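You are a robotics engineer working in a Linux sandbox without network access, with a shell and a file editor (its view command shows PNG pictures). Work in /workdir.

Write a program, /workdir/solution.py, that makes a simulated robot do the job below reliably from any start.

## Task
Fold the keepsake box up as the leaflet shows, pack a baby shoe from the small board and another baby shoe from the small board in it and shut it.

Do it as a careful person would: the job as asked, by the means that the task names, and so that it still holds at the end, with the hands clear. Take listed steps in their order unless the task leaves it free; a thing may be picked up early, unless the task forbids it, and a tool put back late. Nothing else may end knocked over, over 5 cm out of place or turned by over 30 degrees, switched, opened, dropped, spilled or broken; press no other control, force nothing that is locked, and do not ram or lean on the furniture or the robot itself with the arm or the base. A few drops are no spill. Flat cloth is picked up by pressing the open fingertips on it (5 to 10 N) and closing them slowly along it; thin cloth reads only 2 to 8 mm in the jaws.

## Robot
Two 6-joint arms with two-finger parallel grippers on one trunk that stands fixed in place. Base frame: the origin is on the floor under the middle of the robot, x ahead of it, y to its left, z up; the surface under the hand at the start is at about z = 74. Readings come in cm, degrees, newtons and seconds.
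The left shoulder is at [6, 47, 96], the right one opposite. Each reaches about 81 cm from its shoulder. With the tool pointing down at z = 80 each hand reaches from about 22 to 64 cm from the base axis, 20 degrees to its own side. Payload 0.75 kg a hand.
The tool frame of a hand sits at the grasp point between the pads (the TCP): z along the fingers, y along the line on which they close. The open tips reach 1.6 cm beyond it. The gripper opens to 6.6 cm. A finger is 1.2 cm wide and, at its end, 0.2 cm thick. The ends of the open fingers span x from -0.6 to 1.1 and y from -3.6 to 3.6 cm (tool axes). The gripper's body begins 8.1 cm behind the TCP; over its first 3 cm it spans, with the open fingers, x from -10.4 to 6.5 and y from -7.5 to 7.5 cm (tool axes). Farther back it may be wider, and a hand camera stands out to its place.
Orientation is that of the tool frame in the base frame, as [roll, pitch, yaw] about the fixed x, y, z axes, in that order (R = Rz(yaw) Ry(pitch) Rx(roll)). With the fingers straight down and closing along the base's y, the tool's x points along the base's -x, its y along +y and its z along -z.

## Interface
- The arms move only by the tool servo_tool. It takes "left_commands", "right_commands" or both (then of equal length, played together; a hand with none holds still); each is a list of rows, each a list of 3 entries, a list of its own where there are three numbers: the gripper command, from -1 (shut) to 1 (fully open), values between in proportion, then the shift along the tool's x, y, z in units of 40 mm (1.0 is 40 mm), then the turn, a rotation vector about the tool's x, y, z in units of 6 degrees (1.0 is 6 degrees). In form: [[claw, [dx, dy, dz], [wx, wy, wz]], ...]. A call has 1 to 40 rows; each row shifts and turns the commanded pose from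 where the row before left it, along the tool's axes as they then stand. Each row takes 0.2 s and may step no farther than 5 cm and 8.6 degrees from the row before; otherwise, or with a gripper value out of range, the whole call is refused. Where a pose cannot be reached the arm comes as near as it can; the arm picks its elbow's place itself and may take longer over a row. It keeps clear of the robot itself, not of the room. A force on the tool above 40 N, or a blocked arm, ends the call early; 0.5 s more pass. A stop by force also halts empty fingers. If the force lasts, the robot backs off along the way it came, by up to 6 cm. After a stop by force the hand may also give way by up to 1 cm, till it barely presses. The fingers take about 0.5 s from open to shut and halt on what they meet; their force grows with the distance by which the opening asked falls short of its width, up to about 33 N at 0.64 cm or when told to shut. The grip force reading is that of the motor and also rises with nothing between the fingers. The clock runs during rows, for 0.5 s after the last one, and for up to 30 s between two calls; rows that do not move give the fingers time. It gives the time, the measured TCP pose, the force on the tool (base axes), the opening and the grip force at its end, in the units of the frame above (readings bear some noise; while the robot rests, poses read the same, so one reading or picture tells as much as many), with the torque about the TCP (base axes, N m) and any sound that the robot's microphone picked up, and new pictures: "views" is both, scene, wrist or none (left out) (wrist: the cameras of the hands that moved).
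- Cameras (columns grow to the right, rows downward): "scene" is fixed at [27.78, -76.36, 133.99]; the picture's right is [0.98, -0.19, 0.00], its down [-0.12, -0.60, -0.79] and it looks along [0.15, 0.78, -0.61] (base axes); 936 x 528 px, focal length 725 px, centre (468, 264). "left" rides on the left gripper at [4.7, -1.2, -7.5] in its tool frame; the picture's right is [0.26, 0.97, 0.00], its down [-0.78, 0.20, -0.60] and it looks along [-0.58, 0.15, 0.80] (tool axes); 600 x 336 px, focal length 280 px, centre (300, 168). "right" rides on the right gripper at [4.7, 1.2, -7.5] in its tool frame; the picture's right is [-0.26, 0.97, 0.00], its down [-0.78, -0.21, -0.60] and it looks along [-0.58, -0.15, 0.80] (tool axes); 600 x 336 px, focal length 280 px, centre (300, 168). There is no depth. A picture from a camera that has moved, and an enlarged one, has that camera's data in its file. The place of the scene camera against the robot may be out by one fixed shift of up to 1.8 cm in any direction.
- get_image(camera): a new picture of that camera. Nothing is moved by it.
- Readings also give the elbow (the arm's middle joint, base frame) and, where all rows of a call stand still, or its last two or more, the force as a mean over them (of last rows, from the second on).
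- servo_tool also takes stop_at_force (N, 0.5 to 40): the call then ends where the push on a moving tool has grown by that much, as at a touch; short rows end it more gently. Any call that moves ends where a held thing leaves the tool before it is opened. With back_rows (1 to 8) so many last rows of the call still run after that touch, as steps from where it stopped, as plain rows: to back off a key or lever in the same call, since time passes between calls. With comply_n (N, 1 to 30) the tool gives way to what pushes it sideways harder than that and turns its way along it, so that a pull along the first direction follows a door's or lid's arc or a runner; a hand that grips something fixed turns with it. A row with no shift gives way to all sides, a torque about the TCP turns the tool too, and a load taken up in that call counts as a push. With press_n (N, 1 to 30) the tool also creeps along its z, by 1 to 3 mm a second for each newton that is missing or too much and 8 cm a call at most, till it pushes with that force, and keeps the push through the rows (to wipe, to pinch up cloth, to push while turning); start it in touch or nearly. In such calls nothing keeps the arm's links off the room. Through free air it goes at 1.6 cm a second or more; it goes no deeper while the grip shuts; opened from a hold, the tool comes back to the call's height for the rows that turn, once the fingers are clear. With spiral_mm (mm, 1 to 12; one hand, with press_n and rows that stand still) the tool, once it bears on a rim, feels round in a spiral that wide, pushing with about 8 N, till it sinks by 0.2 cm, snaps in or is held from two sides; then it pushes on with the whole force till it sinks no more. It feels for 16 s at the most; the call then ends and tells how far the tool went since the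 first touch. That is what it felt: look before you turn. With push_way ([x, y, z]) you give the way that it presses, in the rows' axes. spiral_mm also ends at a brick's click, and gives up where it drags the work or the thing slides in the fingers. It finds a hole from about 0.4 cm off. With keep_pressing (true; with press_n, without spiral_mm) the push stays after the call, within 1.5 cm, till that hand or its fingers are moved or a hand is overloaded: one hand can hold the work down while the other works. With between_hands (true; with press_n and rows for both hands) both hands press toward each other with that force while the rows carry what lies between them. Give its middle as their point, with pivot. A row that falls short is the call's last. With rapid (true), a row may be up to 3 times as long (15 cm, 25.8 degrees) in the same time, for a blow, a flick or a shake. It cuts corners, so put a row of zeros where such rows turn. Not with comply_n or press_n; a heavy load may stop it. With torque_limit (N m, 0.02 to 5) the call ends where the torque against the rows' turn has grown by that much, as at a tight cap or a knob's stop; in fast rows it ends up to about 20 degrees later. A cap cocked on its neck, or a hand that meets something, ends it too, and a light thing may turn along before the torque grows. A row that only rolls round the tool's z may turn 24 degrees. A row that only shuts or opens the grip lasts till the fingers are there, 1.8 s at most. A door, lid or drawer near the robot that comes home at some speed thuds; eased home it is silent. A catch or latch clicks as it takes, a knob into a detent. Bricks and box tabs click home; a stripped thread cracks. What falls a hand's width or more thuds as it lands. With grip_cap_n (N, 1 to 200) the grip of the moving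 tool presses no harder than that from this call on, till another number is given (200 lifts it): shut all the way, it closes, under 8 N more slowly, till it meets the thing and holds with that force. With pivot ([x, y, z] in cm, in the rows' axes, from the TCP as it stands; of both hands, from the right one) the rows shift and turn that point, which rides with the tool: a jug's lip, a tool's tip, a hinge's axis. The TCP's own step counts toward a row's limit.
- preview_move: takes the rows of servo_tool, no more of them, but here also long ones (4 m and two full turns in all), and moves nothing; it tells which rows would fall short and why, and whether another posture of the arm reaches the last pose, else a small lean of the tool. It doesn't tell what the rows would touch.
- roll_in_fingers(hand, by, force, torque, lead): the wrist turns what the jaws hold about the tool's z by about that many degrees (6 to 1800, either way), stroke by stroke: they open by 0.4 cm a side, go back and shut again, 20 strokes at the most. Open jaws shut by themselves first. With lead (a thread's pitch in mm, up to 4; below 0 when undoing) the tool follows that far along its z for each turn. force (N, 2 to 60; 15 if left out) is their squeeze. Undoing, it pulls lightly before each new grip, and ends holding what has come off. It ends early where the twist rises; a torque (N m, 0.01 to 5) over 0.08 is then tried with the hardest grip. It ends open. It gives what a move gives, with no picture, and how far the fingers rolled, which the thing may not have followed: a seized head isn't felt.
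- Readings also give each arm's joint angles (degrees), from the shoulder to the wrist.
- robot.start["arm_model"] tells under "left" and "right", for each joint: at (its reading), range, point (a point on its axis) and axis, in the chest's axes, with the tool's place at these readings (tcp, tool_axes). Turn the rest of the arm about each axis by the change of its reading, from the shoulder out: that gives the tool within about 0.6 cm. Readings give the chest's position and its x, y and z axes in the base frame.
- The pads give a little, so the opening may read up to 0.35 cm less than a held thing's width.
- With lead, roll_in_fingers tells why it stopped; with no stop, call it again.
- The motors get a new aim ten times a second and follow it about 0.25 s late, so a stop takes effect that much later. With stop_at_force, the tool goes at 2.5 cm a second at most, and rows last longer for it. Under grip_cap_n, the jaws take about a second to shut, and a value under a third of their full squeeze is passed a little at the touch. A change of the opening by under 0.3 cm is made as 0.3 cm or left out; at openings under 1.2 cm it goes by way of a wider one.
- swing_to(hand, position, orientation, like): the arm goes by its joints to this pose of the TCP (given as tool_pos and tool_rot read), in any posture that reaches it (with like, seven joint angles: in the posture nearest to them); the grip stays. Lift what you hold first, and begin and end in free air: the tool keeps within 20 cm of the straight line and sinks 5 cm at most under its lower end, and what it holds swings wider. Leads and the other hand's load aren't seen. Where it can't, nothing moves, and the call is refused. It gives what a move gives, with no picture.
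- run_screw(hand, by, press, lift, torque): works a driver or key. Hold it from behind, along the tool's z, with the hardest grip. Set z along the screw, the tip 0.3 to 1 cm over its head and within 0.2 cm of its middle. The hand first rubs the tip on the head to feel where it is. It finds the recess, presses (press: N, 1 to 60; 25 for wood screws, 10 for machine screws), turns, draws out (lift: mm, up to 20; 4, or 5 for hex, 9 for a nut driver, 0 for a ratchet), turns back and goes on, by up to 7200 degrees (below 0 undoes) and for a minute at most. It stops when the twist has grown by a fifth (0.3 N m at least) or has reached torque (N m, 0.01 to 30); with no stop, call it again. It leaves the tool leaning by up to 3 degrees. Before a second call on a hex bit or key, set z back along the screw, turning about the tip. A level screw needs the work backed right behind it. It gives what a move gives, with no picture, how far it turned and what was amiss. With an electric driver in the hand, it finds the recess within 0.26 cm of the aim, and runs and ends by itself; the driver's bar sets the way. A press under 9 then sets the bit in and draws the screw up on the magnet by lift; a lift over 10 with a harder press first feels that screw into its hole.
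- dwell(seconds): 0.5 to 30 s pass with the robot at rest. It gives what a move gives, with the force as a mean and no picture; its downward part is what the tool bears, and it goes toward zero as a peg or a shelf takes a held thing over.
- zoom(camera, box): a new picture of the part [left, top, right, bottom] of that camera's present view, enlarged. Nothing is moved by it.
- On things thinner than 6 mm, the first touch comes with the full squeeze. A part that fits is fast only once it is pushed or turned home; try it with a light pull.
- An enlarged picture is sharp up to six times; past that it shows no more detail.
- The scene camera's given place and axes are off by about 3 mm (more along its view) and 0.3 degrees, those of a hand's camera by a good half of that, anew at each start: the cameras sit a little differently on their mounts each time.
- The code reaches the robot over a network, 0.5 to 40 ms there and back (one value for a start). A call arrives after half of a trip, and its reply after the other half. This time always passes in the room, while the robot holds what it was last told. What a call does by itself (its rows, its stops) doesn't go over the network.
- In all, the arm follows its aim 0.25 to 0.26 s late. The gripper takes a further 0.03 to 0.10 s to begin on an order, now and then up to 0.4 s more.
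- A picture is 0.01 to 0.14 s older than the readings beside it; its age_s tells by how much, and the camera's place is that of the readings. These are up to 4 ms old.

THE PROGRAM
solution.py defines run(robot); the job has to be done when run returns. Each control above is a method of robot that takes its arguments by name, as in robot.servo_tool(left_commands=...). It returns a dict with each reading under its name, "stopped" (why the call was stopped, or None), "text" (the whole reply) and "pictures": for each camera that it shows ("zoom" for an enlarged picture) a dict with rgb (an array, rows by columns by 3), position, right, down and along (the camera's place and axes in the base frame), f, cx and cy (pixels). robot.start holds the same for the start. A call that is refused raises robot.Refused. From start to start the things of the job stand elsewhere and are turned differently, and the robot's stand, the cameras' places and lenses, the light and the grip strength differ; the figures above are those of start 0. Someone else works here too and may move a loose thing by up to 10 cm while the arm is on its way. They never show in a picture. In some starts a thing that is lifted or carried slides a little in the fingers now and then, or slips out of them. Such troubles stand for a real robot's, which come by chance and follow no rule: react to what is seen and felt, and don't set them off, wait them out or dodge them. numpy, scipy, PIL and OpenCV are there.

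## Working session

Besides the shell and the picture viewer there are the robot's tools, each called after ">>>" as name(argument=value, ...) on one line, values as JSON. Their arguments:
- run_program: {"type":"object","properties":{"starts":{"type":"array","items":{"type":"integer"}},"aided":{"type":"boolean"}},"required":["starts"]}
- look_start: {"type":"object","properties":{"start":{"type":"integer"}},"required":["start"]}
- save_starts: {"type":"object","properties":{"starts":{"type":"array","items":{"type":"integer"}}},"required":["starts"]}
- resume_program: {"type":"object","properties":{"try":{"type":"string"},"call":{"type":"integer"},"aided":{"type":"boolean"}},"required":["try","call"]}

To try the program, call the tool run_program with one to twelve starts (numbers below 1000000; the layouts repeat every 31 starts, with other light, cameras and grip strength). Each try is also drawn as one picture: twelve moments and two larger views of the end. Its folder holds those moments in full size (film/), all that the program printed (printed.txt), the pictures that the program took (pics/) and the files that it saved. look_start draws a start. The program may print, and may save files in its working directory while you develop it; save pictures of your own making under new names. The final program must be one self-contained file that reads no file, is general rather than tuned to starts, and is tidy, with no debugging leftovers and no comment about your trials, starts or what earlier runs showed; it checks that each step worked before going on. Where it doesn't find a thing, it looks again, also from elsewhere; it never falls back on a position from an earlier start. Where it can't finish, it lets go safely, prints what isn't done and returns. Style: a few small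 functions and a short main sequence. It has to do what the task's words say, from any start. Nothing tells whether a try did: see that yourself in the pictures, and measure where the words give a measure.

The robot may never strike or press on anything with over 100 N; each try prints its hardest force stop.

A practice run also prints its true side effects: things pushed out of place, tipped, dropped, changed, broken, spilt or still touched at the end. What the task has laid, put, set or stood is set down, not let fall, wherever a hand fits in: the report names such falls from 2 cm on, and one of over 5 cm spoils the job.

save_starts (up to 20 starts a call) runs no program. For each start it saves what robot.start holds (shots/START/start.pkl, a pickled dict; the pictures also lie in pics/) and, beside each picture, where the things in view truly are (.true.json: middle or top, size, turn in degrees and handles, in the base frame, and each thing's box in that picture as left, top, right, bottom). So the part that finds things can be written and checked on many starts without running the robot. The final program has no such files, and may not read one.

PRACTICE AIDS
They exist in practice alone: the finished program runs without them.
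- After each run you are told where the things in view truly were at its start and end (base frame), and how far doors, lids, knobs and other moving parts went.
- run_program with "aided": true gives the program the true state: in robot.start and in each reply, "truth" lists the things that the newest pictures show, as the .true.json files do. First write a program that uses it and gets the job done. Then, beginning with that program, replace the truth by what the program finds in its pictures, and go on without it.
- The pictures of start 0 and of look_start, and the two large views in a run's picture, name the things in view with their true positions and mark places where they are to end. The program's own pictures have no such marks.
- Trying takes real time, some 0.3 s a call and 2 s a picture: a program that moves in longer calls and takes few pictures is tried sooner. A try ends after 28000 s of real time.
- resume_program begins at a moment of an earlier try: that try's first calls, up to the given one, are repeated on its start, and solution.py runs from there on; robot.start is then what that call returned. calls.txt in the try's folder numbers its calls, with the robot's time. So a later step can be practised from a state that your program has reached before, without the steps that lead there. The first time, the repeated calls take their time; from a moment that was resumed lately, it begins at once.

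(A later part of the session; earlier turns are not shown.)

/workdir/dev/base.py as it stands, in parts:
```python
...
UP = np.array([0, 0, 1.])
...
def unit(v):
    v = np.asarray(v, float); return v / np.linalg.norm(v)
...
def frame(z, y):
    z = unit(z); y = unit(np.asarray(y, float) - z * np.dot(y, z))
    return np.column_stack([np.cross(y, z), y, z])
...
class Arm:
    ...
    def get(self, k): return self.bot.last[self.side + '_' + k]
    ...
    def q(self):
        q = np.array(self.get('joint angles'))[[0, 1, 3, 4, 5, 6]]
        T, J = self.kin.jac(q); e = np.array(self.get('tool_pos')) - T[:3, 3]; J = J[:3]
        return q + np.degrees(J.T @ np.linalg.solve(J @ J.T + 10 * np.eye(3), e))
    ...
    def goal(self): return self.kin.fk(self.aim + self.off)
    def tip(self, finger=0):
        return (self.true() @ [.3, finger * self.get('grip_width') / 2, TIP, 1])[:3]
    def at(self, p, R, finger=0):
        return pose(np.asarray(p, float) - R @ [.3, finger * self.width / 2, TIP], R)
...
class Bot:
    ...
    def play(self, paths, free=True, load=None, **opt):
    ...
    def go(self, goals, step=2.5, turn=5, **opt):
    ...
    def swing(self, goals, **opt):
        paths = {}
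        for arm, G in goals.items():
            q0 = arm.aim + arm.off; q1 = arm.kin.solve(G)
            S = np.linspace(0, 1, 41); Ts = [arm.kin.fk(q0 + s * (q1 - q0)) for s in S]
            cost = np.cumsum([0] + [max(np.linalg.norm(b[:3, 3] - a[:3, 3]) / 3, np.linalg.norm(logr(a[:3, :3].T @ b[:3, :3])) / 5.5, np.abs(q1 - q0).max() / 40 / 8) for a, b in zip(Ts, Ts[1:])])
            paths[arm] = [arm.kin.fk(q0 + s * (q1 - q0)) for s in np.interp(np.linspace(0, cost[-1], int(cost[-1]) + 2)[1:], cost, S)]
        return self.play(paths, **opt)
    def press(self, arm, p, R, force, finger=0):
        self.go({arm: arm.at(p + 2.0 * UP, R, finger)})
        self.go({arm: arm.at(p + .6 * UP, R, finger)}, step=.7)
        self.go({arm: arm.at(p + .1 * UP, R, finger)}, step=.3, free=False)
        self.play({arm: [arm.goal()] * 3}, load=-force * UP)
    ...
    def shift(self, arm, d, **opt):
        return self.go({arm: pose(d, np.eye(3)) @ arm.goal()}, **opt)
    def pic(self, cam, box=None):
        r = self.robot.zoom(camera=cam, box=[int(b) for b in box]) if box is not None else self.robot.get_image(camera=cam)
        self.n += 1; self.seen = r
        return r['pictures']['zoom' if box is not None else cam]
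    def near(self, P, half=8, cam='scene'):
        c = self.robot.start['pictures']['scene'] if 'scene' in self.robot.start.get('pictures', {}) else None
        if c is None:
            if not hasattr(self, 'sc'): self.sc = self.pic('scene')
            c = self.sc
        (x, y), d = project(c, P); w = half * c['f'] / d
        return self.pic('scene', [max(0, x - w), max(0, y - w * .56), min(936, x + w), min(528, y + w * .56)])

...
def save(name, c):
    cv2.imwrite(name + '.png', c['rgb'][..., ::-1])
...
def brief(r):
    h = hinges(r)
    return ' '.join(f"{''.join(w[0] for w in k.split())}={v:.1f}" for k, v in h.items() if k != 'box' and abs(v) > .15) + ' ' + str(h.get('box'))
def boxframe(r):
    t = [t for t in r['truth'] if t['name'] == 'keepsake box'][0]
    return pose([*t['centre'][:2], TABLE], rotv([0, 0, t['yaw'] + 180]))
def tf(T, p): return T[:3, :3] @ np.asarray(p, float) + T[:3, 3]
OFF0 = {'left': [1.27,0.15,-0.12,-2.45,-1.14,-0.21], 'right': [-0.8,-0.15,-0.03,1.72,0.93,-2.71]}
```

View /workdir/tmp/a.png

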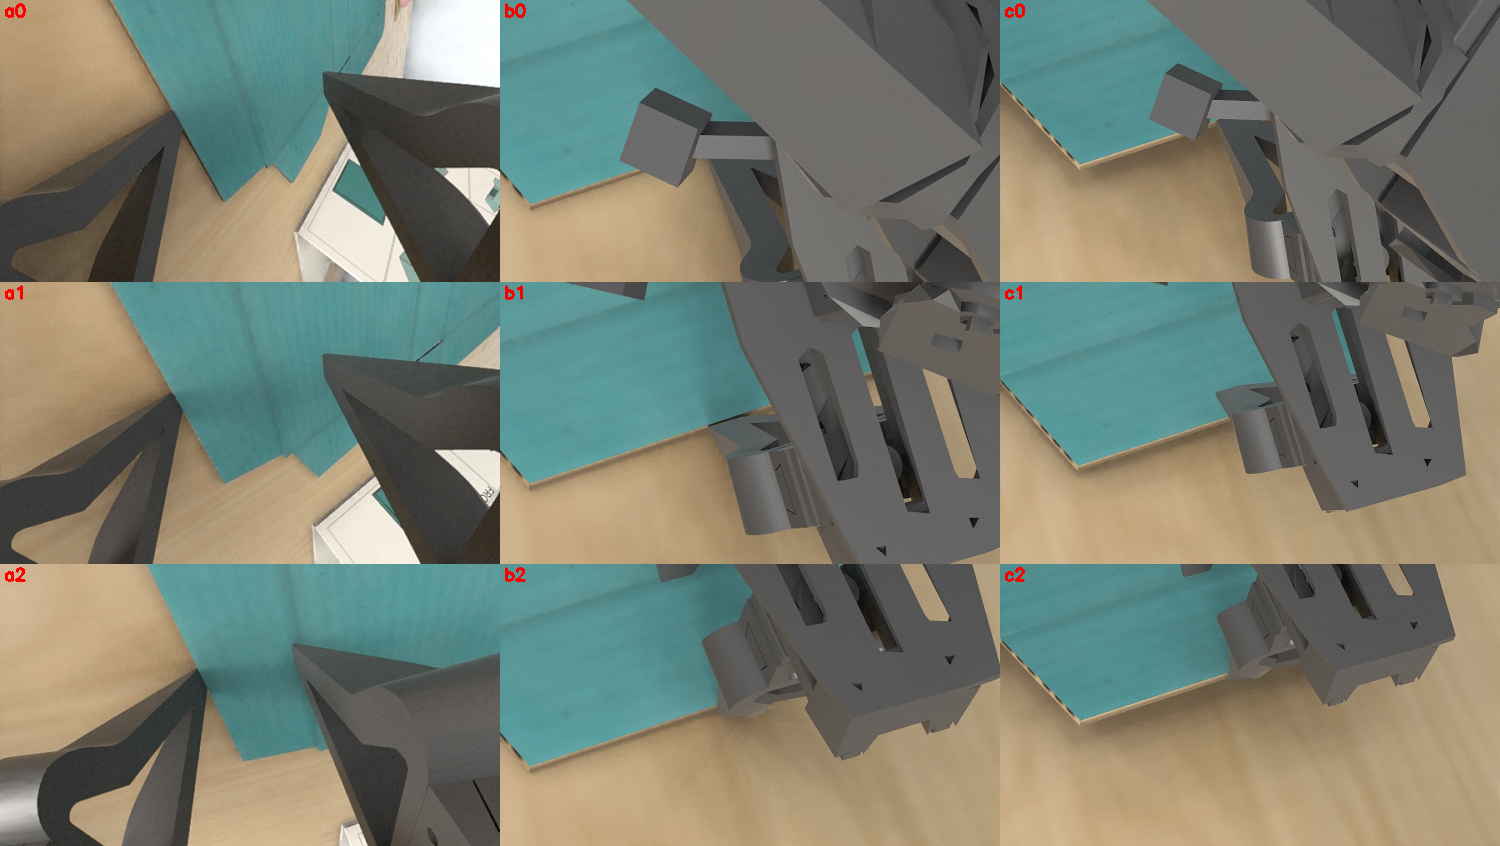

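```bash
cd /workdir; ls; ls dev runs tmp; cat dev/base.py; cat dev/e3.py; cat dev/mk.sh
```

```text
dev
pics
runs
shots
solution.py
start0
tmp
dev:
base.py
e1.py
e2.py
e3.py
e4.py
fit0.py
fit1.py
mk.sh
mont.py

runs:
003_start0
004_start0
005_start0
006_start0
006_start4
007_start0
008_start0
009_start0
010_start0

tmp:
a.png
b.png
fr.py
geo.py
k.py
m0.png
m12.png
m16.png
m4.png
m8.png
rect.py
tab.py
top.py
import numpy as np, cv2, pickle
from scipy.spatial.transform import Rotation as Rot
np.set_printoptions(precision=2, suppress=True, linewidth=200)
UP = np.array([0, 0, 1.])
TIP = 1.6

def unit(v):
    v = np.asarray(v, float); return v / np.linalg.norm(v)
def rotv(v):
    return Rot.from_rotvec(np.asarray(v, float), degrees=True).as_matrix()
def logr(R):
    return Rot.from_matrix(R).as_rotvec(degrees=True)
def pose(p, R):
    T = np.eye(4); T[:3, :3] = R; T[:3, 3] = p; return T
def frame(z, y):
    z = unit(z); y = unit(np.asarray(y, float) - z * np.dot(y, z))
    return np.column_stack([np.cross(y, z), y, z])
def between(A, B, s):
    return pose(A[:3, 3] + s * (B[:3, 3] - A[:3, 3]), A[:3, :3] @ rotv(s * logr(A[:3, :3].T @ B[:3, :3])))

class Kin:
    def __init__(self, start, side):
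        m = start['arm_model'][side]; k = [0, 1, 3, 4, 5, 6]
        self.at = np.array(m['at'])[k]; self.lim = np.array(m['range'])[k]
        self.pt = np.array(m['point'])[k] + start['chest position']
        self.ax = np.array([unit(m['axis'][i]) for i in k])
        self.home = pose(np.array(m['tcp']) + start['chest position'], Rot.from_matrix(np.array(m['tool_axes']).T).as_matrix())
    def chain(self, q):
        T = np.eye(4); pts, axs = [], []
        for a, p, d in zip(self.ax, self.pt, q - self.at):
            pts.append(T[:3, :3] @ p + T[:3, 3]); axs.append(T[:3, :3] @ a)
            R = cv2.Rodrigues(a * np.radians(d))[0]
            T = T @ pose(p - R @ p, R)
        return T @ self.home, np.array(pts), np.array(axs)
    def fk(self, q):
        return self.chain(q)[0]
    def jac(self, q):
        T, pts, axs = self.chain(q)
        return T, np.vstack([np.cross(axs, T[:3, 3] - pts).T, axs.T])
    def solve(self, G):
        """Joint angles with the elbow up and the wrist bent down."""
        d = G[:3, 3] - 20 * G[:3, 2] - self.pt[1]; s = -self.ax[0][2]; az = np.degrees(np.arctan2(d[1], d[0]))
        spin = logr(frame(G[:3, 2], np.cross(UP, d)).T @ G[:3, :3])[2]
        best = min((self.ik(G, [-s * az, 25, 80, r, 60, np.clip(k * spin, -170, 170)], 40) for r in (0,) for k in (1, -1)), key=lambda r: (r[1] > .05, r[0][4] < 0, abs(r[0][3])))
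        if best[1] > .05: print('UNSOLVED', best)
        return best[0]
    def ik(self, G, q, n=30):
        q = np.array(q, float)
        for _ in range(n):
            T, J = self.jac(q)
            e = np.r_[G[:3, 3] - T[:3, 3], 20 * cv2.Rodrigues(G[:3, :3] @ T[:3, :3].T)[0].ravel()]
            if np.abs(e).max() < 2e-3: break
            J[3:] *= 20
            d = np.degrees(np.linalg.solve(J.T @ J + .3 * np.eye(6), J.T @ e))
            q = np.clip(q + d * min(1, 25 / np.abs(d).max()), self.lim[:, 0], self.lim[:, 1])
        return q, np.abs(e).max()

LAG = np.array([.2, .65, .45, .2, .2, .4])
GIVE = np.array([.7, .2, .28, .7, .42, 2.])
TABLE = 74.0

class Arm:
    def __init__(self, bot, side):
        self.bot, self.side = bot, side
        self.sign = 1 if side == 'left' else -1
        self.kin = Kin(bot.robot.start, side)
        self.off = np.zeros(6)
        self.width = self.get('grip_width')
        if self.width < .8: self.width = 0
        self.way, self.bend, self.load = np.zeros(6), np.zeros(6), np.zeros(3)
        self.sync()
    def get(self, k): return self.bot.last[self.side + '_' + k]
    def read(self):
        return pose(self.get('tool_pos'), Rot.from_euler('xyz', self.get('tool_rot'), degrees=True).as_matrix())
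    def q(self):
        q = np.array(self.get('joint angles'))[[0, 1, 3, 4, 5, 6]]
        T, J = self.kin.jac(q); e = np.array(self.get('tool_pos')) - T[:3, 3]; J = J[:3]
        return q + np.degrees(J.T @ np.linalg.solve(J @ J.T + 10 * np.eye(3), e))
    def true(self): return self.kin.fk(self.q() + self.off)
    def goal(self): return self.kin.fk(self.aim + self.off)
    def tip(self, finger=0):
        return (self.true() @ [.3, finger * self.get('grip_width') / 2, TIP, 1])[:3]
    def at(self, p, R, finger=0):
        return pose(np.asarray(p, float) - R @ [.3, finger * self.width / 2, TIP], R)
    def sync(self):
        self.aim = self.q()
    def row(self, G, load):
        q, miss = self.kin.ik(G, self.aim + self.off)
        if miss > .05: print('MISS', self.side, round(miss, 2), G[:3, 3], q)
        T, J = self.kin.jac(q); q = q - self.off
        bend = GIVE * ((J[:3].T @ load + J[3:].T @ np.cross(TIP * T[:3, 2], load)) / 100)
        A = self.kin.fk(self.aim + self.bend + LAG * self.way)
        self.way = np.clip(self.way + (q + bend - self.aim - self.bend) / .06, -1, 1); self.aim, self.bend, self.load = q, bend, load
        D = np.linalg.inv(A) @ self.kin.fk(q + bend + LAG * self.way)
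        return [self.width / 3.305 - 1 if self.width < 6.6 else 1, list(D[:3, 3] / 4), list(logr(D[:3, :3]) / 6)]

class Bot:
    def __init__(self, robot):
        self.robot = robot; self.last = robot.start; self.n = 0
        self.L, self.R = Arm(self, 'left'), Arm(self, 'right')
    def play(self, paths, free=True, load=None, **opt):
        n = max(len(p) for p in paths.values())
        loads = {arm: np.linspace(arm.load, arm.load if load is None else load[arm] if isinstance(load, dict) else load, len(p) + 1)[1:] for arm, p in paths.items()}
        for i in range(0, n, 40):
            a = {arm.side + '_commands': [arm.row(p[min(j, len(p) - 1)], loads[arm][min(j, len(p) - 1)]) for j in range(i, min(n, i + 40))] for arm, p in paths.items()}
            self.last = self.robot.servo_tool(**a, **opt); self.n += 1
            if self.last['stopped']:
                print('STOP', self.n, self.last['stopped'])
                for arm in paths: arm.sync()
                break
        if free:
            for arm in paths:
                if not arm.load.any(): arm.sync()
        return self.last
    def go(self, goals, step=2.5, turn=5, **opt):
        paths = {}
        for arm, way in goals.items():
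            A, out = arm.goal(), []
            for B in (way if isinstance(way, list) else [way]):
                n = int(max(np.linalg.norm(B[:3, 3] - A[:3, 3]) / step, np.linalg.norm(logr(A[:3, :3].T @ B[:3, :3])) / turn)) + 1
                out += [between(A, B, (i + 1) / n) for i in range(n)]; A = B
            paths[arm] = out
        return self.play(paths, **opt)
    def swing(self, goals, **opt):
        paths = {}
        for arm, G in goals.items():
            q0 = arm.aim + arm.off; q1 = arm.kin.solve(G)
            S = np.linspace(0, 1, 41); Ts = [arm.kin.fk(q0 + s * (q1 - q0)) for s in S]
            cost = np.cumsum([0] + [max(np.linalg.norm(b[:3, 3] - a[:3, 3]) / 3, np.linalg.norm(logr(a[:3, :3].T @ b[:3, :3])) / 5.5, np.abs(q1 - q0).max() / 40 / 8) for a, b in zip(Ts, Ts[1:])])
            paths[arm] = [arm.kin.fk(q0 + s * (q1 - q0)) for s in np.interp(np.linspace(0, cost[-1], int(cost[-1]) + 2)[1:], cost, S)]
        return self.play(paths, **opt)
    def press(self, arm, p, R, force, finger=0):
        self.go({arm: arm.at(p + 2.0 * UP, R, finger)})
        self.go({arm: arm.at(p + .6 * UP, R, finger)}, step=.7)
        self.go({arm: arm.at(p + .1 * UP, R, finger)}, step=.3, free=False)
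        self.play({arm: [arm.goal()] * 3}, load=-force * UP)
    def force(self, arm):
        self.play({arm: [arm.goal()] * 2}, free=False)
        return np.array(arm.get('mean force') if arm.side + '_mean force' in self.last else arm.get('ft_force'))
    def touch(self, arm, p, R, finger=0, level=2.0):
        self.go({arm: arm.at(p + 2.0 * UP, R, finger)})
        self.go({arm: arm.at(p + .9 * UP, R, finger)}, step=.5)
        self.go({arm: arm.at(p + .5 * UP, R, finger)}, step=.2)
        f0 = self.force(arm)[2]
        for i in range(14):
            self.shift(arm, -.1 * UP, free=False)
            if self.force(arm)[2] > f0 + level: break
    def shift(self, arm, d, **opt):
        return self.go({arm: pose(d, np.eye(3)) @ arm.goal()}, **opt)
    def pic(self, cam, box=None):
        r = self.robot.zoom(camera=cam, box=[int(b) for b in box]) if box is not None else self.robot.get_image(camera=cam)
        self.n += 1; self.seen = r
        return r['pictures']['zoom' if box is not None else cam]
    def near(self, P, half=8, cam='scene'):
        c = self.robot.start['pictures']['scene'] if 'scene' in self.robot.start.get('pictures', {}) else None
        if c is None:
            if not hasattr(self, 'sc'): self.sc = self.pic('scene')
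            c = self.sc
        (x, y), d = project(c, P); w = half * c['f'] / d
        return self.pic('scene', [max(0, x - w), max(0, y - w * .56), min(936, x + w), min(528, y + w * .56)])

def project(c, P):
    D = np.asarray(P) - c['position']; d = D @ c['along']
    return np.stack([D @ c['right'] / d * c['f'] + c['cx'], D @ c['down'] / d * c['f'] + c['cy']], -1), d
def tip_pose(p, R):
    return pose(np.asarray(p, float) - TIP * R[:, 2], R)
def save(name, c):
    cv2.imwrite(name + '.png', c['rgb'][..., ::-1])
def hinges(r):
    t = r.get('truth') or []
    if isinstance(t, dict): t = t.get('things', t)
    o = {}
    for x in t:
        if 'now' in x: o[x['name'][13:]] = x['now']
        if x['name'] == 'keepsake box': o['box'] = (x['centre'], x['yaw'], x['tilt'])
    return o

def brief(r):
    h = hinges(r)
    return ' '.join(f"{''.join(w[0] for w in k.split())}={v:.1f}" for k, v in h.items() if k != 'box' and abs(v) > .15) + ' ' + str(h.get('box'))
def boxframe(r):
    t = [t for t in r['truth'] if t['name'] == 'keepsake box'][0]
    return pose([*t['centre'][:2], TABLE], rotv([0, 0, t['yaw'] + 180]))
def tf(T, p): return T[:3, :3] @ np.asarray(p, float) + T[:3, 3]
OFF0 = {'left': [1.27,0.15,-0.12,-2.45,-1.14,-0.21], 'right': [-0.8,-0.15,-0.03,1.72,0.93,-2.71]}
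def run(robot):
    b=Bot(robot); L,R=b.L,b.R
    L.off=np.array(OFF0['left']); R.off=np.array(OFF0['right'])
    B=boxframe(robot.start); u,v=B[:3,0],B[:3,1]
    b.swing({R:R.at(tf(B,[0,-35,12]),frame(-UP,v))})
    b.pic('scene')
    L.width=0
    RL=frame(-UP-.35*v+.1*u,u)
    b.swing({L:L.at(tf(B,[-1,2,10]),RL)})
    b.press(L,tf(B,[-1,2,.3]),RL,12)
    for k,(w,th) in enumerate([(6.6,56),(6.6,35),(4,12)]):
        B=boxframe(b.last)
        R.width=w
        Rr=frame(-UP+np.tan(np.radians(th))*v,v); fg=-1
        p=tf(B,[0,-34.3,0])
        b.swing({R:R.at(p+5*UP,Rr,fg)})
        b.touch(R,p,Rr,fg)
        def log(t): print(k,t,tf(np.linalg.inv(B),R.tip(fg)),np.array(R.get('ft_force')),brief(b.last))
        log('down')
        for i in range(6):
            b.shift(R,.35*v,step=.4,free=False); log('in')
        save(f'a{k}',b.pic('right')); save(f'b{k}',b.near(p,7))
        for i in range(7):
            b.shift(R,(.15 if i<4 else .5)*UP+.03*i*v,step=.3,free=False); log('up')
        save(f'c{k}',b.near(p,9))
        b.shift(R,-4*v+1*UP,load=np.zeros(3)); log('out')
#!/bin/bash
cd /workdir; cat "$@" > solution.py; python3 -c "import solution"
```

```bash
cd /workdir; cat dev/fit0.py; cat dev/fit1.py; cat dev/mont.py; cat shots/0/pics/*scene*.true.json | head -c 5000
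```

```text
import sys; sys.path.insert(0,'/workdir/dev')
from base import *
from scipy.ndimage import map_coordinates
HALF=[(0,19.78),(2.8,19.78),(2.9,20.05),(6.05,20.05),(6.15,19.78),(7.57,19.78),(7.9,14.3),(7.9,13.66),(8.28,13.66),(8.28,8.0),(8.48,8.0),(8.48,13.75),(12.4,13.75),(13.45,11.9),(13.45,7.9),(13.65,7.9),
(13.65,-7.9),(13.45,-7.9),(13.45,-11.9),(12.4,-13.75),(8.48,-13.75),(8.48,-8),(8.28,-8),(8.28,-13.66),(7.85,-13.66),(7.85,-14.2),(9.0,-14.4),(10.3,-15.7),(11.5,-17.3),(12.45,-19.2),(12.45,-26.3),(7.9,-28.1),(7.9,-28.95),(7.4,-28.95),(6.1,-33.5),(0,-33.5)]
def outline(half=HALF,step=.5):
    P=np.array(half+[(-u,v) for u,v in half[::-1]],float); pts=[];nr=[]
    for a,b in zip(P[:-1],P[1:]):
        L=np.linalg.norm(b-a)
        if L<1.5 or (abs(a[0]-b[0])<.01 and 8.2<abs(a[0])<8.5): continue
        t=(b-a)/L
        for s in np.linspace(.4,L-.4,max(2,int(L/step))): pts.append([*(a+t*s),0]); nr.append([-t[1],t[0],0])
    return np.array(pts),np.array(nr)
def campose(c):
    R=Rot.from_matrix(np.column_stack([c['right'],c['down'],c['along']])).as_matrix(); return pose(c['position'],R)
def proj(C,c,P):
    Q=(P-C[:3,3])@C[:3,:3]; z=np.maximum(Q[...,2],1e-3)
    return np.stack([Q[...,0]/z*c['f']+c['cx'],Q[...,1]/z*c['f']+c['cy']],-1),Q[...,2]
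def feats(c):
    im=cv2.GaussianBlur(c['rgb'].astype('f4'),(0,0),.6); s=im.sum(2)+30
    return (im[...,1]-im[...,0])/s,(im[...,0]-im[...,2])/s
def samp(im,xy): return map_coordinates(im,[xy[...,1]-.5,xy[...,0]-.5],order=1,cval=np.nan)
def match(c,F,C,P,N,rad):
    x,d=proj(C,c,P); n=proj(C,c,P+.1*N)[0]-x
    t=proj(C,c,P+.1*np.cross(N,UP))[0]-x; t/=np.linalg.norm(t,axis=1)[:,None]+1e-9
    m=np.stack([-t[:,1],t[:,0]],1); m*=np.sign((m*n).sum(1))[:,None]
    s=np.arange(-rad-4,rad+4.1,.5); X=x[:,None]+s[None,:,None]*m[:,None]
    g=samp(F[0],X); w=samp(F[1],X)
    inn=g[:,2:-14]; out=g[:,14:-2]; ok=(inn>.07)&(out<.02)&(w[:,16:]>.05)
    gr=np.where(ok,g[:,7:-9]-g[:,9:-7],0); gr=np.nan_to_num(gr)
    sc=gr*np.exp(-.5*(s[8:-8]/rad)**2); k=sc.argmax(1); i=np.arange(len(P))
    good=(gr[i,k]>.02)&(d>2)
    kk=np.clip(k[:,None]+np.arange(-3,4),0,gr.shape[1]-1); G=np.nan_to_num(g[:,7:-9]-g[:,9:-7]); ww=np.maximum(G[i[:,None],kk],0)+1e-9
    return x+((s[8:-8][kk]*ww).sum(1)/ww.sum(1))[:,None]*m,m,good
def fitcam(c,P,N,C0,rads=(40,30,20,14,10,6,4,3,3),sig=(1.,4.)):
    F=feats(c); C=C0.copy(); 
    for rad in rads:
        y,m,good=match(c,F,C,P,N,rad)
        for it in range(3):
            def res(C): return ((proj(C,c,P[good])[0]-y[good])*m[good]).sum(1)
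            r=res(C); J=np.stack([(res(mv(C,np.eye(6)[i]*.01))-r)/.01 for i in range(6)],1)
            sg=max(.5,rad/4); w=1/(1+(r/sg)**2)/sg**2/4
            pr=np.r_[C[:3,3]-C0[:3,3],logr(C[:3,:3]@C0[:3,:3].T)]; W=np.diag([1/sig[0]**2]*3+[1/sig[1]**2]*3)
            H=J.T@(J*w[:,None])+W
            C=mv(C,-np.linalg.solve(H,J.T@(w*r)+W@pr))
    return C,r,H,(y[good],m[good],P[good])
def mv(C,d): return pose(C[:3,3]+d[:3],rotv(d[3:])@C[:3,:3])
if __name__=='__main__':
    import glob
    for f in sorted(glob.glob('runs/006*/d.pkl')):
        D=pickle.load(open(f,'rb')); B=pose([*D['box']['centre'][:2],74.3],rotv([0,0,D['box']['yaw']+180]))
        P,N=outline(); P=P@B[:3,:3].T+B[:3,3]; N=N@B[:3,:3].T; ims=[]; acc=0;cnt=0
        for p in D['pics']:
            c=p['c']; C0=campose(c); C,r,H,mt=fitcam(c,P,N,C0)
            Tt=C@np.linalg.inv(C0)@p['T']; sd=np.sqrt(np.diag(np.linalg.inv(H)))
            p['C']=C;p['H']=H;p['mt']=mt;p['ok']=np.median(abs(r))<.5 and len(r)>40
            print(p['side'][0],np.round(p['q']).astype(int),len(r),round(np.median(abs(r)),2),'dcam',C[:3,3]-C0[:3,3],'dtcp',Tt[:3,3]-p['T'][:3,3],'rot',logr(C[:3,:3]@C0[:3,:3].T),'tool',logr(p['T'][:3,:3].T@Tt[:3,:3]),'sd',sd[:3].max().round(2))
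            if p['ok'] and sd[:3].max()<.15:
                V,U=np.meshgrid(np.arange(22,-36,-1/30),np.arange(15,-15,-1/30)); Q=np.stack([U,V,0*U],-1)@B[:3,:3].T+B[:3,3]
                x,d=proj(C,c,Q); x=(x-.5).astype('f4'); w=cv2.remap(c['rgb'],x[...,0],x[...,1],cv2.INTER_CUBIC).astype('f4')
                m=((w.max(2)-w.min(2))>35)&(d>1); wt=m/np.maximum(d,5)**4; acc=acc+w*wt[...,None]; cnt=cnt+wt
        pickle.dump(D,open(f[:-5]+'e.pkl','wb'))
    o=(acc/(cnt[...,None]+1e-12)).clip(0,255).astype('u1')[...,::-1].copy()
    for u,v in HALF:
        for s in (1,-1): cv2.circle(o,(int((22-v)*30),int((15-s*u)*30)),2,(0,0,255),-1)
    cv2.imwrite('tmp/a.png',o)
import sys; sys.path.insert(0,'/workdir/dev')
from fit0 import *
from scipy.optimize import least_squares
import glob
def grav(K,q):
    T,pts,axs=K.chain(q); g=np.array([0,0,-9.81])
    m=[(1,.8,(pts[1]+pts[2])/2),(2,.35,(pts[2]+pts[3])/2),(3,.4,(pts[3]+pts[4])/2),(4,.12,(pts[4]+pts[5])/2),(5,.7,T[:3,3]-10*T[:3,2]-T[:3,0])]
    return np.array([sum(mm*np.dot(axs[j],np.cross((p-pts[j])/100,g)) for k,mm,p in m if k>=j) for j in range(6)])
for f in sorted(glob.glob('runs/006*/e.pkl')):
  D=pickle.load(open(f,'rb'))
  for side in ('left','right'):
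    K=Kin(D['start'],side); ps=[p for p in D['pics'] if p['side']==side and p['ok']]
    for p in ps:
        p['qm']=K.ik(p['T'],p['q'])[0]; p['g']=grav(K,p['qm']); p['M']=np.linalg.inv(p['T'])@campose(p['c']); p['Ls']=np.linalg.cholesky(p['H']-np.diag([1]*3+[1/16]*3)+1e-4*np.eye(6)).T
    c0=np.array(D['box']['centre'])
    for name,use in (('off',[0]),('off+mount',[0,1]),('off+mount+grav',[0,1,2]),('off+mount+base',[0,1,3]),('all',[0,1,2,3]),('off+mount+sign',[0,1,4])):
        def errs(x):
            out=[]
            for p in ps:
                C=K.fk(p['qm']+x[:6]+x[12:18]*p['g']+x[24:30]*np.tanh(p['g']*30))@p['M']@pose(x[6:9],rotv(x[9:12]))
                C=pose(x[18:21],np.eye(3))@pose(c0,rotv(x[21:24]))@pose(-c0,np.eye(3))@C
                out.append(np.r_[C[:3,3]-p['C'][:3,3],logr(C[:3,:3]@p['C'][:3,:3].T)])
            return np.array(out)
        sg=np.r_[[5]*6,[.3,.3,.3,.4,.4,.4],[3]*6,[.5,.5,.5,1,1,1],[2]*6].astype(float)
        for k in range(5):
            if k not in use: sg[k*6:k*6+6]=1e-3
        if 3 not in use: sg[18:20]=.04; sg[23]=.3
        def res(x):
            return np.r_[np.concatenate([p['Ls']@e for p,e in zip(ps,errs(x))]),x/sg]
        s=least_squares(res,np.zeros(30),loss='soft_l1',x_scale=sg); e=errs(s.x)
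        print(f[5:16],side,name,round(s.cost),'med err',np.median(abs(e),0),'|',*[s.x[k*6:k*6+6] for k in use])
import sys,cv2,numpy as np
cols=int(sys.argv[1]); w=int(sys.argv[2]); ims=[]
import os
for f in [f for f in sys.argv[3:] if os.path.exists(f)]:
    im=cv2.imread(f); im=cv2.resize(im,(w,int(w*.564)),interpolation=cv2.INTER_AREA)
    im=(255*(im/255.)**.75).astype('u1')
    cv2.putText(im,f.split('/')[-1][:-4],(4,16),0,.55,(0,0,255),2); ims.append(im)
while len(ims)%cols: ims.append(ims[0]*0)
cv2.imwrite('/workdir/tmp/a.png',np.vstack([np.hstack(ims[i:i+cols]) for i in range(0,len(ims),cols)]))
{"time_s": 0.0, "things": [{"name": "keepsake box", "centre": [41.0, -1.6, 74.1], "size": [16.3, 16.3, 0.3], "yaw": -171.0, "tilt": 0, "foot_top_z": [74.0, 74.3], "box": [377, 233, 534, 334]}, {"name": "baby shoe", "centre": [44.2, 27.9, 76.2], "size": [4.4, 10.7, 3.6], "yaw": -68.0, "tilt": 0, "foot_top_z": [74.4, 78.0], "box": [410, 147, 470, 176]}, {"name": "keepsake box inside", "top": [41.0, -1.8, 74.3], "size": [13.6, 12.6], "yaw": -171.0}, {"name": "baby shoe", "centre": [30.9, 23.5, 76.2], "size": [4.4, 10.7, 3.6], "yaw": -73.0, "tilt": 0, "foot_top_z": [74.4, 78.0], "box": [327, 169, 395, 198]}, {"name": "keepsake box right side", "centre": [30.2, -3.4, 74.1], "moves": "turns", "axis": [-0.16, 0.99, 0.0], "pivot": [32.9, -2.9, 74.1], "now": -0.0, "shut_open": [90.0, 0.0], "box": [339, 258, 411, 343]}, {"name": "keepsake box right back ear", "centre": [32.0, -14.0, 74.1], "handles": [[32.8, -16.2, 74.1]], "moves": "turns", "axis": [-0.99, -0.16, 0.0], "pivot": [31.4, -11.1, 74.1], "now": 0.0, "shut_open": [90.0, 0.0], "box": [369, 331, 424, 374]}, {"name": "keepsake box back wall", "centre": [42.8, -12.4, 74.1], "moves": "turns", "axis": [-0.99, -0.16, 0.0], "pivot":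 [42.3, -9.6, 74.1], "now": -0.0, "shut_open": [90.0, 0.0], "box": [412, 302, 553, 364]}, {"name": "keepsake box right front ear", "centre": [28.5, 7.2, 74.1], "handles": [[28.5, 9.5, 74.1]], "moves": "turns", "axis": [0.99, 0.16, 0.0], "pivot": [28.9, 4.3, 74.1], "now": -0.0, "shut_open": [90.0, 0.0], "box": [334, 235, 376, 266]}, {"name": "keepsake box right lid wing", "centre": [34.9, -24.6, 74.1], "handles": [[33.3, -26.2, 74.1]], "moves": "turns", "axis": [-0.16, 0.99, 0.0], "pivot": [36.9, -23.9, 74.1], "now": 0.0, "shut_open": [90.0, 0.0], "box": [405, 365, 474, 460]}, {"name": "keepsake box lid", "centre": [44.5, -22.6, 74.1], "moves": "turns", "axis": [-0.99, -0.16, 0.0], "pivot": [43.2, -15.1, 74.1], "now": 0.0, "shut_open": [90.0, 0.0], "box": [429, 330, 612, 465]}, {"name": "keepsake box front wall", "centre": [39.2, 9.2, 74.1], "moves": "turns", "axis": [0.99, 0.16, 0.0], "pivot": [39.6, 6.5, 74.1], "now": -0.0, "shut_open": [90.0, 0.0], "box": [366, 213, 487, 257]}, {"name": "keepsake box left side", "centre": [51.8, 0.2, 74.1], "moves": "turns", "axis": [0.16, -0.99, 0.0], "pivot": [49.0, -0.2, 74.1], "now": -0.0, "shut_open": [90.0, 0.0], "box": [488, 227, 571, 301]}, {"name": "keepsake box left back ear", "centre": [53.5, -10.4, 74.1], "handles": [[52.8, -12.8, 74.1]], "moves": "turns", "axis": [-0.99, -0.16, 0.0], "pivot": [53.1, -7.5, 74.1], "now": 0.0, "shut_open": [90.0, 0.0], "box": [535, 291, 585, 331]}, {"name": "keepsake box wall top", "centre": [38.7, 12.2, 74.1], "moves": "turns", "axis": [0.99, 0.16, 0.0], "pivot": [38.7, 11.9, 74.1], "now": -0.0, "shut_open": [90.0, 0.0], "box": [368, 211, 471, 235]}, {"name": "small board", "centre": [37.5, 25.8, 74.2], "size": [7.0, 28.0, 0.4], "yaw": -71.0, "tilt": 0, "foot_top_z": [74.0, 74.4], "box": [312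, 148, 487, 212]}, {"name": "keepsake box inner wall", "centre": [38.2, 15.2, 74.1], "handles": [[37.9, 17.1, 74.1]], "moves": "turns", "axis": [0.99, 0.16, 0.0], "pivot": [38.6, 12.6, 74.1], "now": -0.0, "shut_open": [90.0, 0.0], "box": [361, 194, 469, 232]}]}
```

View /workdir/start0/pics/000_scene.png

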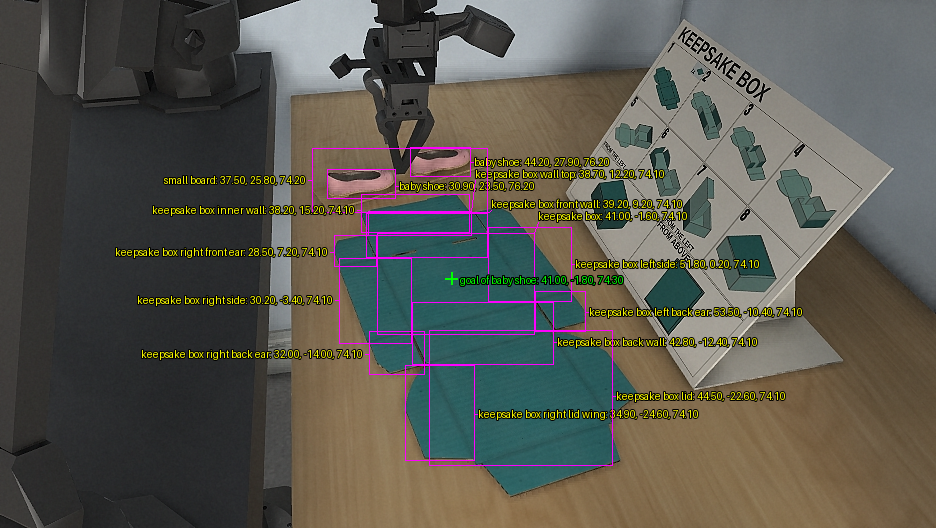

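```bash
cd /workdir; cat > dev/e5.py <<'EOF'
def run(robot):
    b=Bot(robot); L,R=b.L,b.R
    L.off=np.array(OFF0['left']); R.off=np.array(OFF0['right'])
    B=boxframe(robot.start); u,v=B[:3,0],B[:3,1]
    b.swing({R:R.at(tf(B,[0,-35,12]),frame(-UP,v))})
    b.pic('scene')
    L.width=0
    RL=frame(-UP-.55*v+.1*u,u)
    b.swing({L:L.at(tf(B,[1,4,10]),RL)})
    b.press(L,tf(B,[1,4,.3]),RL,14)
    B=boxframe(b.last)
    R.width=5
    Rr=frame(-UP+.3*v+.05*u,-u); fg=1
    print('y',Rr[:,1],'x',Rr[:,0])
    def P(r,a): return tf(B,[-8.15-r*np.cos(np.radians(a)),-3,r*np.sin(np.radians(a))])
    def log(t): print(t,tf(np.linalg.inv(B),R.tip(fg)),np.array(R.get('ft_force')),brief(b.last))
    p=P(6.2,0)
    b.swing({R:R.at(p+5*UP,Rr,fg)}); print(R.q())
    b.press(R,p,Rr,3,fg); log('down')
    b.go({R:R.at(P(5.5,0),Rr,fg)},step=.3,load=-2*UP+2*u); log('edge')
    b.play({R:[R.goal()]*3},load=-2*UP+8*u); log('push')
    save('a',b.near(p,9))
    for a in (3,6,10,15,20,30,40,50):
        d=unit(P(0,0)-P(1,a))
        b.go({R:R.at(P(5.5,a),Rr,fg)},step=.3,load=d*(8 if a<25 else 5 if a<45 else 2)); log(f'arc{a}')
        if a in (10,30): save(f'b{a}',b.near(p,9))
    b.go({R:R.at(P(4,60),Rr,fg)},step=.5,load=0*UP); log('in')
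    for a in (90,105,120,135):
        b.go({R:R.at(P(4,a),Rr,fg)},step=.7); log(f'fold{a}')
        if a==120: save(f'c{a}',b.near(p,12))
        b.go({R:R.at(P(4.5,50),Rr,fg)},step=.7); log(f'back')
        b.last=robot.dwell(seconds=3); log('dwell')
    b.last=robot.dwell(seconds=25); log('dwell')
    b.shift(R,8*UP)
    # drag
    b.shift(L,np.array([-5,5,0]),step=.7); log('drag')
    b.play({L:[L.goal()]*3},load=0*UP); b.shift(L,10*UP); log('end')
EOF
dev/mk.sh dev/base.py dev/e5.py
```

```text
(no output)
```

>>> run_program(starts=[0], aided=true)

```text
start 0: the program ran to its end; ended at 93 s after 44 calls; force stops 0; side effects: none; picture: runs/011_start0/film.png
truly, at the start (base frame, cm): keepsake box middle [41.0, -1.6, 74.1], turned -171.0 degrees; baby shoe middle [44.2, 27.9, 76.2], turned -68.0 degrees; keepsake box inside top [41.0, -1.8, 74.3], turned -171.0 degrees; baby shoe middle [30.9, 23.5, 76.2], turned -73.0 degrees; keepsake box right side middle [30.2, -3.4, 74.1], turned to -0.0 degrees (shut 90.0, open 0.0); keepsake box right back ear middle [32.0, -14.0, 74.1], turned to 0.0 degrees (shut 90.0, open 0.0); keepsake box back wall middle [42.8, -12.4, 74.1], turned to -0.0 degrees (shut 90.0, open 0.0); keepsake box right front ear middle [28.5, 7.2, 74.1], turned to -0.0 degrees (shut 90.0, open 0.0); keepsake box right lid wing middle [34.9, -24.6, 74.1], turned to 0.0 degrees (shut 90.0, open 0.0); keepsake box lid middle [44.5, -22.6, 74.1], turned to 0.0 degrees (shut 90.0, open 0.0); keepsake box front wall middle [39.2, 9.2, 74.1], turned to -0.0 degrees (shut 90.0, open 0.0); keepsake box left side middle [51.8, 0.2, 74.1], turned to -0.0 degrees (shut 90.0, open 0.0); keepsake box left back ear middle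 [53.5, -10.4, 74.1], turned to 0.0 degrees (shut 90.0, open 0.0); keepsake box wall top middle [38.7, 12.2, 74.1], turned to -0.0 degrees (shut 90.0, open 0.0); small board middle [37.5, 25.8, 74.2], turned -71.0 degrees; keepsake box inner wall middle [38.2, 15.2, 74.1], turned to -0.0 degrees (shut 90.0, open 0.0)
truly, at the end (base frame, cm): keepsake box middle [37.1, 2.9, 74.1], turned -166.0 degrees; baby shoe middle [43.8, 28.6, 76.2], turned -74.0 degrees; keepsake box inside top [37.2, 2.8, 74.3], turned -166.0 degrees; baby shoe middle [30.2, 25.3, 76.2], turned -78.0 degrees; keepsake box front wall middle [34.6, 13.5, 74.2], turned to 0.1 degrees (shut 90.0, open 0.0); keepsake box right back ear middle [29.1, -10.1, 74.2], turned to 0.0 degrees (shut 90.0, open 0.0); keepsake box back wall middle [39.7, -7.7, 74.1], turned to 0.0 degrees (shut 90.0, open 0.0); keepsake box wall top middle [33.8, 16.5, 74.2], turned to 0.0 degrees (shut 90.0, open 0.0); keepsake box right side middle [26.5, 0.4, 74.2], turned to 0.6 degrees (shut 90.0, open 0.0); keepsake box inner wall middle [33.1, 19.5, 74.2], turned to 0.0 degrees (shut 90.0, open 0.0); keepsake box left side middle [47.7, 5.5, 74.2], turned to 0.2 degrees (shut 90.0, open 0.0); keepsake box left front ear middle [45.2, 15.9, 74.2], turned to 0.0 degrees (shut 90.0, open 0.0); keepsake box right front ear middle [24.0, 10.8, 74.2], turned to 0.0 degrees (shut 90.0, open 0.0); keepsake box right lid wing middle [32.7, -20.4, 74.2], turned to 0.3 degrees (shut 90.0, open 0.0); keepsake box lid middle [42.1, -17.8, 74.1], turned to -0.0 degrees (shut 90.0, open 0.0); keepsake box left back ear middle [50.3, -5.0, 74.2], turned to 0.1 degrees (shut 90.0, open 0.0)
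truly, parts that move: keepsake box right side turns from 90 (shut) to 0 (open) degrees: -0 at the start, -0 to 1.7 on the way, 0.6 at the end; keepsake box right back ear turns from 90 (shut) to 0 (open) degrees: 0 at the start, 0 to 0 on the way, 0 at the end; keepsake box back wall turns from 90 (shut) to 0 (open) degrees: -0 at the start, -0 to -0 on the way, 0 at the end; keepsake box right front ear turns from 90 (shut) to 0 (open) degrees: -0 at the start, -0 to -0 on the way, 0 at the end; keepsake box right lid wing turns from 90 (shut) to 0 (open) degrees: 0 at the start, 0 to 0.3 on the way, 0.3 at the end; keepsake box lid turns from 90 (shut) to 0 (open) degrees: 0 at the start, 0 to 0 on the way, -0 at the end; keepsake box front wall turns from 90 (shut) to 0 (open) degrees: -0 at the start, -0 to 0.1 on the way, 0.1 at the end; keepsake box left side turns from 90 (shut) to 0 (open) degrees: -0 at the start, -0 to 0.2 on the way, 0.2 at the end
y [-0.99 -0.14 -0.05] x [ 0.15 -0.95 -0.29]
[ 56.53  28.68 103.49  13.01  34.4  -51.2 ]
down [-14.23  -2.88   0.3 ] [ 0.3 -1.8 11.6]  ([41.0, -1.6, 74.1], -171.0, 0)
edge [-13.82  -2.73   0.32] [-4.6 -3.9  9.8]  ([41.0, -1.6, 74.1], -171.0, 0)
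push [-13.5   -2.8    0.35] [-6.4 -2.7  0.6]  ([41.1, -1.6, 74.1], -170.0, 0)
arc3 [-13.4   -2.85   0.35] [-5.8  0.5 -1.9]  ([41.2, -1.6, 74.1], -170.0, 0)
arc6 [-13.37  -2.91   0.51] [-5.3  0.3 -2.7] rs=1.7 ([41.2, -1.6, 74.1], -170.0, 0)
arc10 [-11.72  -3.9    1.12] [ 1.6  0.5 -1.7] rs=1.3 ([41.2, -1.6, 74.1], -170.0, 0)
arc15 [-11.65  -3.86   1.5 ] [ 0.4 -0.1 -1.9] rs=1.3 ([41.2, -1.6, 74.1], -170.0, 0)
arc20 [-11.63  -3.84   1.96] [-0.3 -0.1 -1.3] rs=1.2 ([41.2, -1.6, 74.1], -170.0, 0)
arc30 [-12.07  -3.54   2.6 ] [ 0.1 -0.3 -2. ] rs=1.2 ([41.2, -1.6, 74.1], -170.0, 0)
arc40 [-11.68  -3.46   3.34] [ 0.  -0.7 -1.2] rs=1.2 ([41.2, -1.6, 74.1], -170.0, 0)
arc50 [-11.56  -3.25   3.87] [ 0.8 -0.2 -1.5] rs=1.2 ([41.2, -1.6, 74.1], -170.0, 0)
in [-10.26  -3.02   3.45] [-1.7 -1.7  0.4] rs=1.2 ([41.2, -1.6, 74.1], -170.0, 0)
fold90 [-8.17 -3.08  3.97] [-1.4 -2.2  0.4] rs=1.2 ([41.2, -1.6, 74.1], -170.0, 0)
back [-11.    -2.94   3.31] [ 2.1  2.2 -0.9] rs=1.2 ([41.2, -1.6, 74.1], -170.0, 0)
dwell [-11.03  -2.94   3.35] [ 1.7  1.9 -2.2] rs=1.2 ([41.2, -1.6, 74.1], -170.0, 0)
fold105 [-7.22 -3.    3.92] [-1.8 -1.3  0.4] rs=1.2 ([41.2, -1.6, 74.1], -170.0, 0)
back [-11.    -3.02   3.32] [ 2.   2.8 -1.5] rs=1.2 ([41.2, -1.6, 74.1], -170.0, 0)
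dwell [-11.05  -3.03   3.36] [ 1.7  1.6 -1. ] rs=1.2 ([41.2, -1.6, 74.1], -170.0, 0)
fold120 [-6.1  -2.9   3.66] [-1.8 -1.9  0.9] rs=1.2 ([41.2, -1.6, 74.1], -170.0, 0)
back [-11.06  -3.13   3.26] [ 1.7  2.6 -0.7] rs=1.2 ([41.2, -1.6, 74.1], -170.0, 0)
dwell [-11.11  -3.09   3.28] [ 1.8  1.9 -1.7] rs=1.2 ([41.2, -1.6, 74.1], -170.0, 0)
fold135 [-6.27 -2.56  2.92] [-8.5 -6.6  2.7] rs=1.2 ([41.2, -1.5, 74.1], -170.0, 0)
back [-10.22  -3.11   3.32] [ 2.4  2.6 -1.2] rs=1.2 ([41.2, -1.5, 74.1], -170.0, 0)
dwell [-10.24  -3.13   3.34] [ 1.4  2.2 -0.6] rs=1.2 ([41.2, -1.5, 74.1], -170.0, 0)
dwell [-10.31  -3.04   3.58] [ 1.2  0.3 -0.7] rs=1.2 ([41.2, -1.5, 74.1], -170.0, 0)
drag [-10.39  -3.19  11.49] [ 0.6  0.9 -1.6] ls=0.2 rs=0.6 rlw=0.3 ([37.1, 3.0, 74.1], -166.0, 0)
end [-10.37  -3.16  11.57] [-0.1  0.9 -1.5] rs=0.6 ls=0.2 rlw=0.3 ([37.1, 2.9, 74.1], -166.0, 0)
```

```bash
cd /workdir; python3 dev/mont.py 2 800 runs/011_start0/{a,b10,b30,c120}.png
```

```text
(no output)
```

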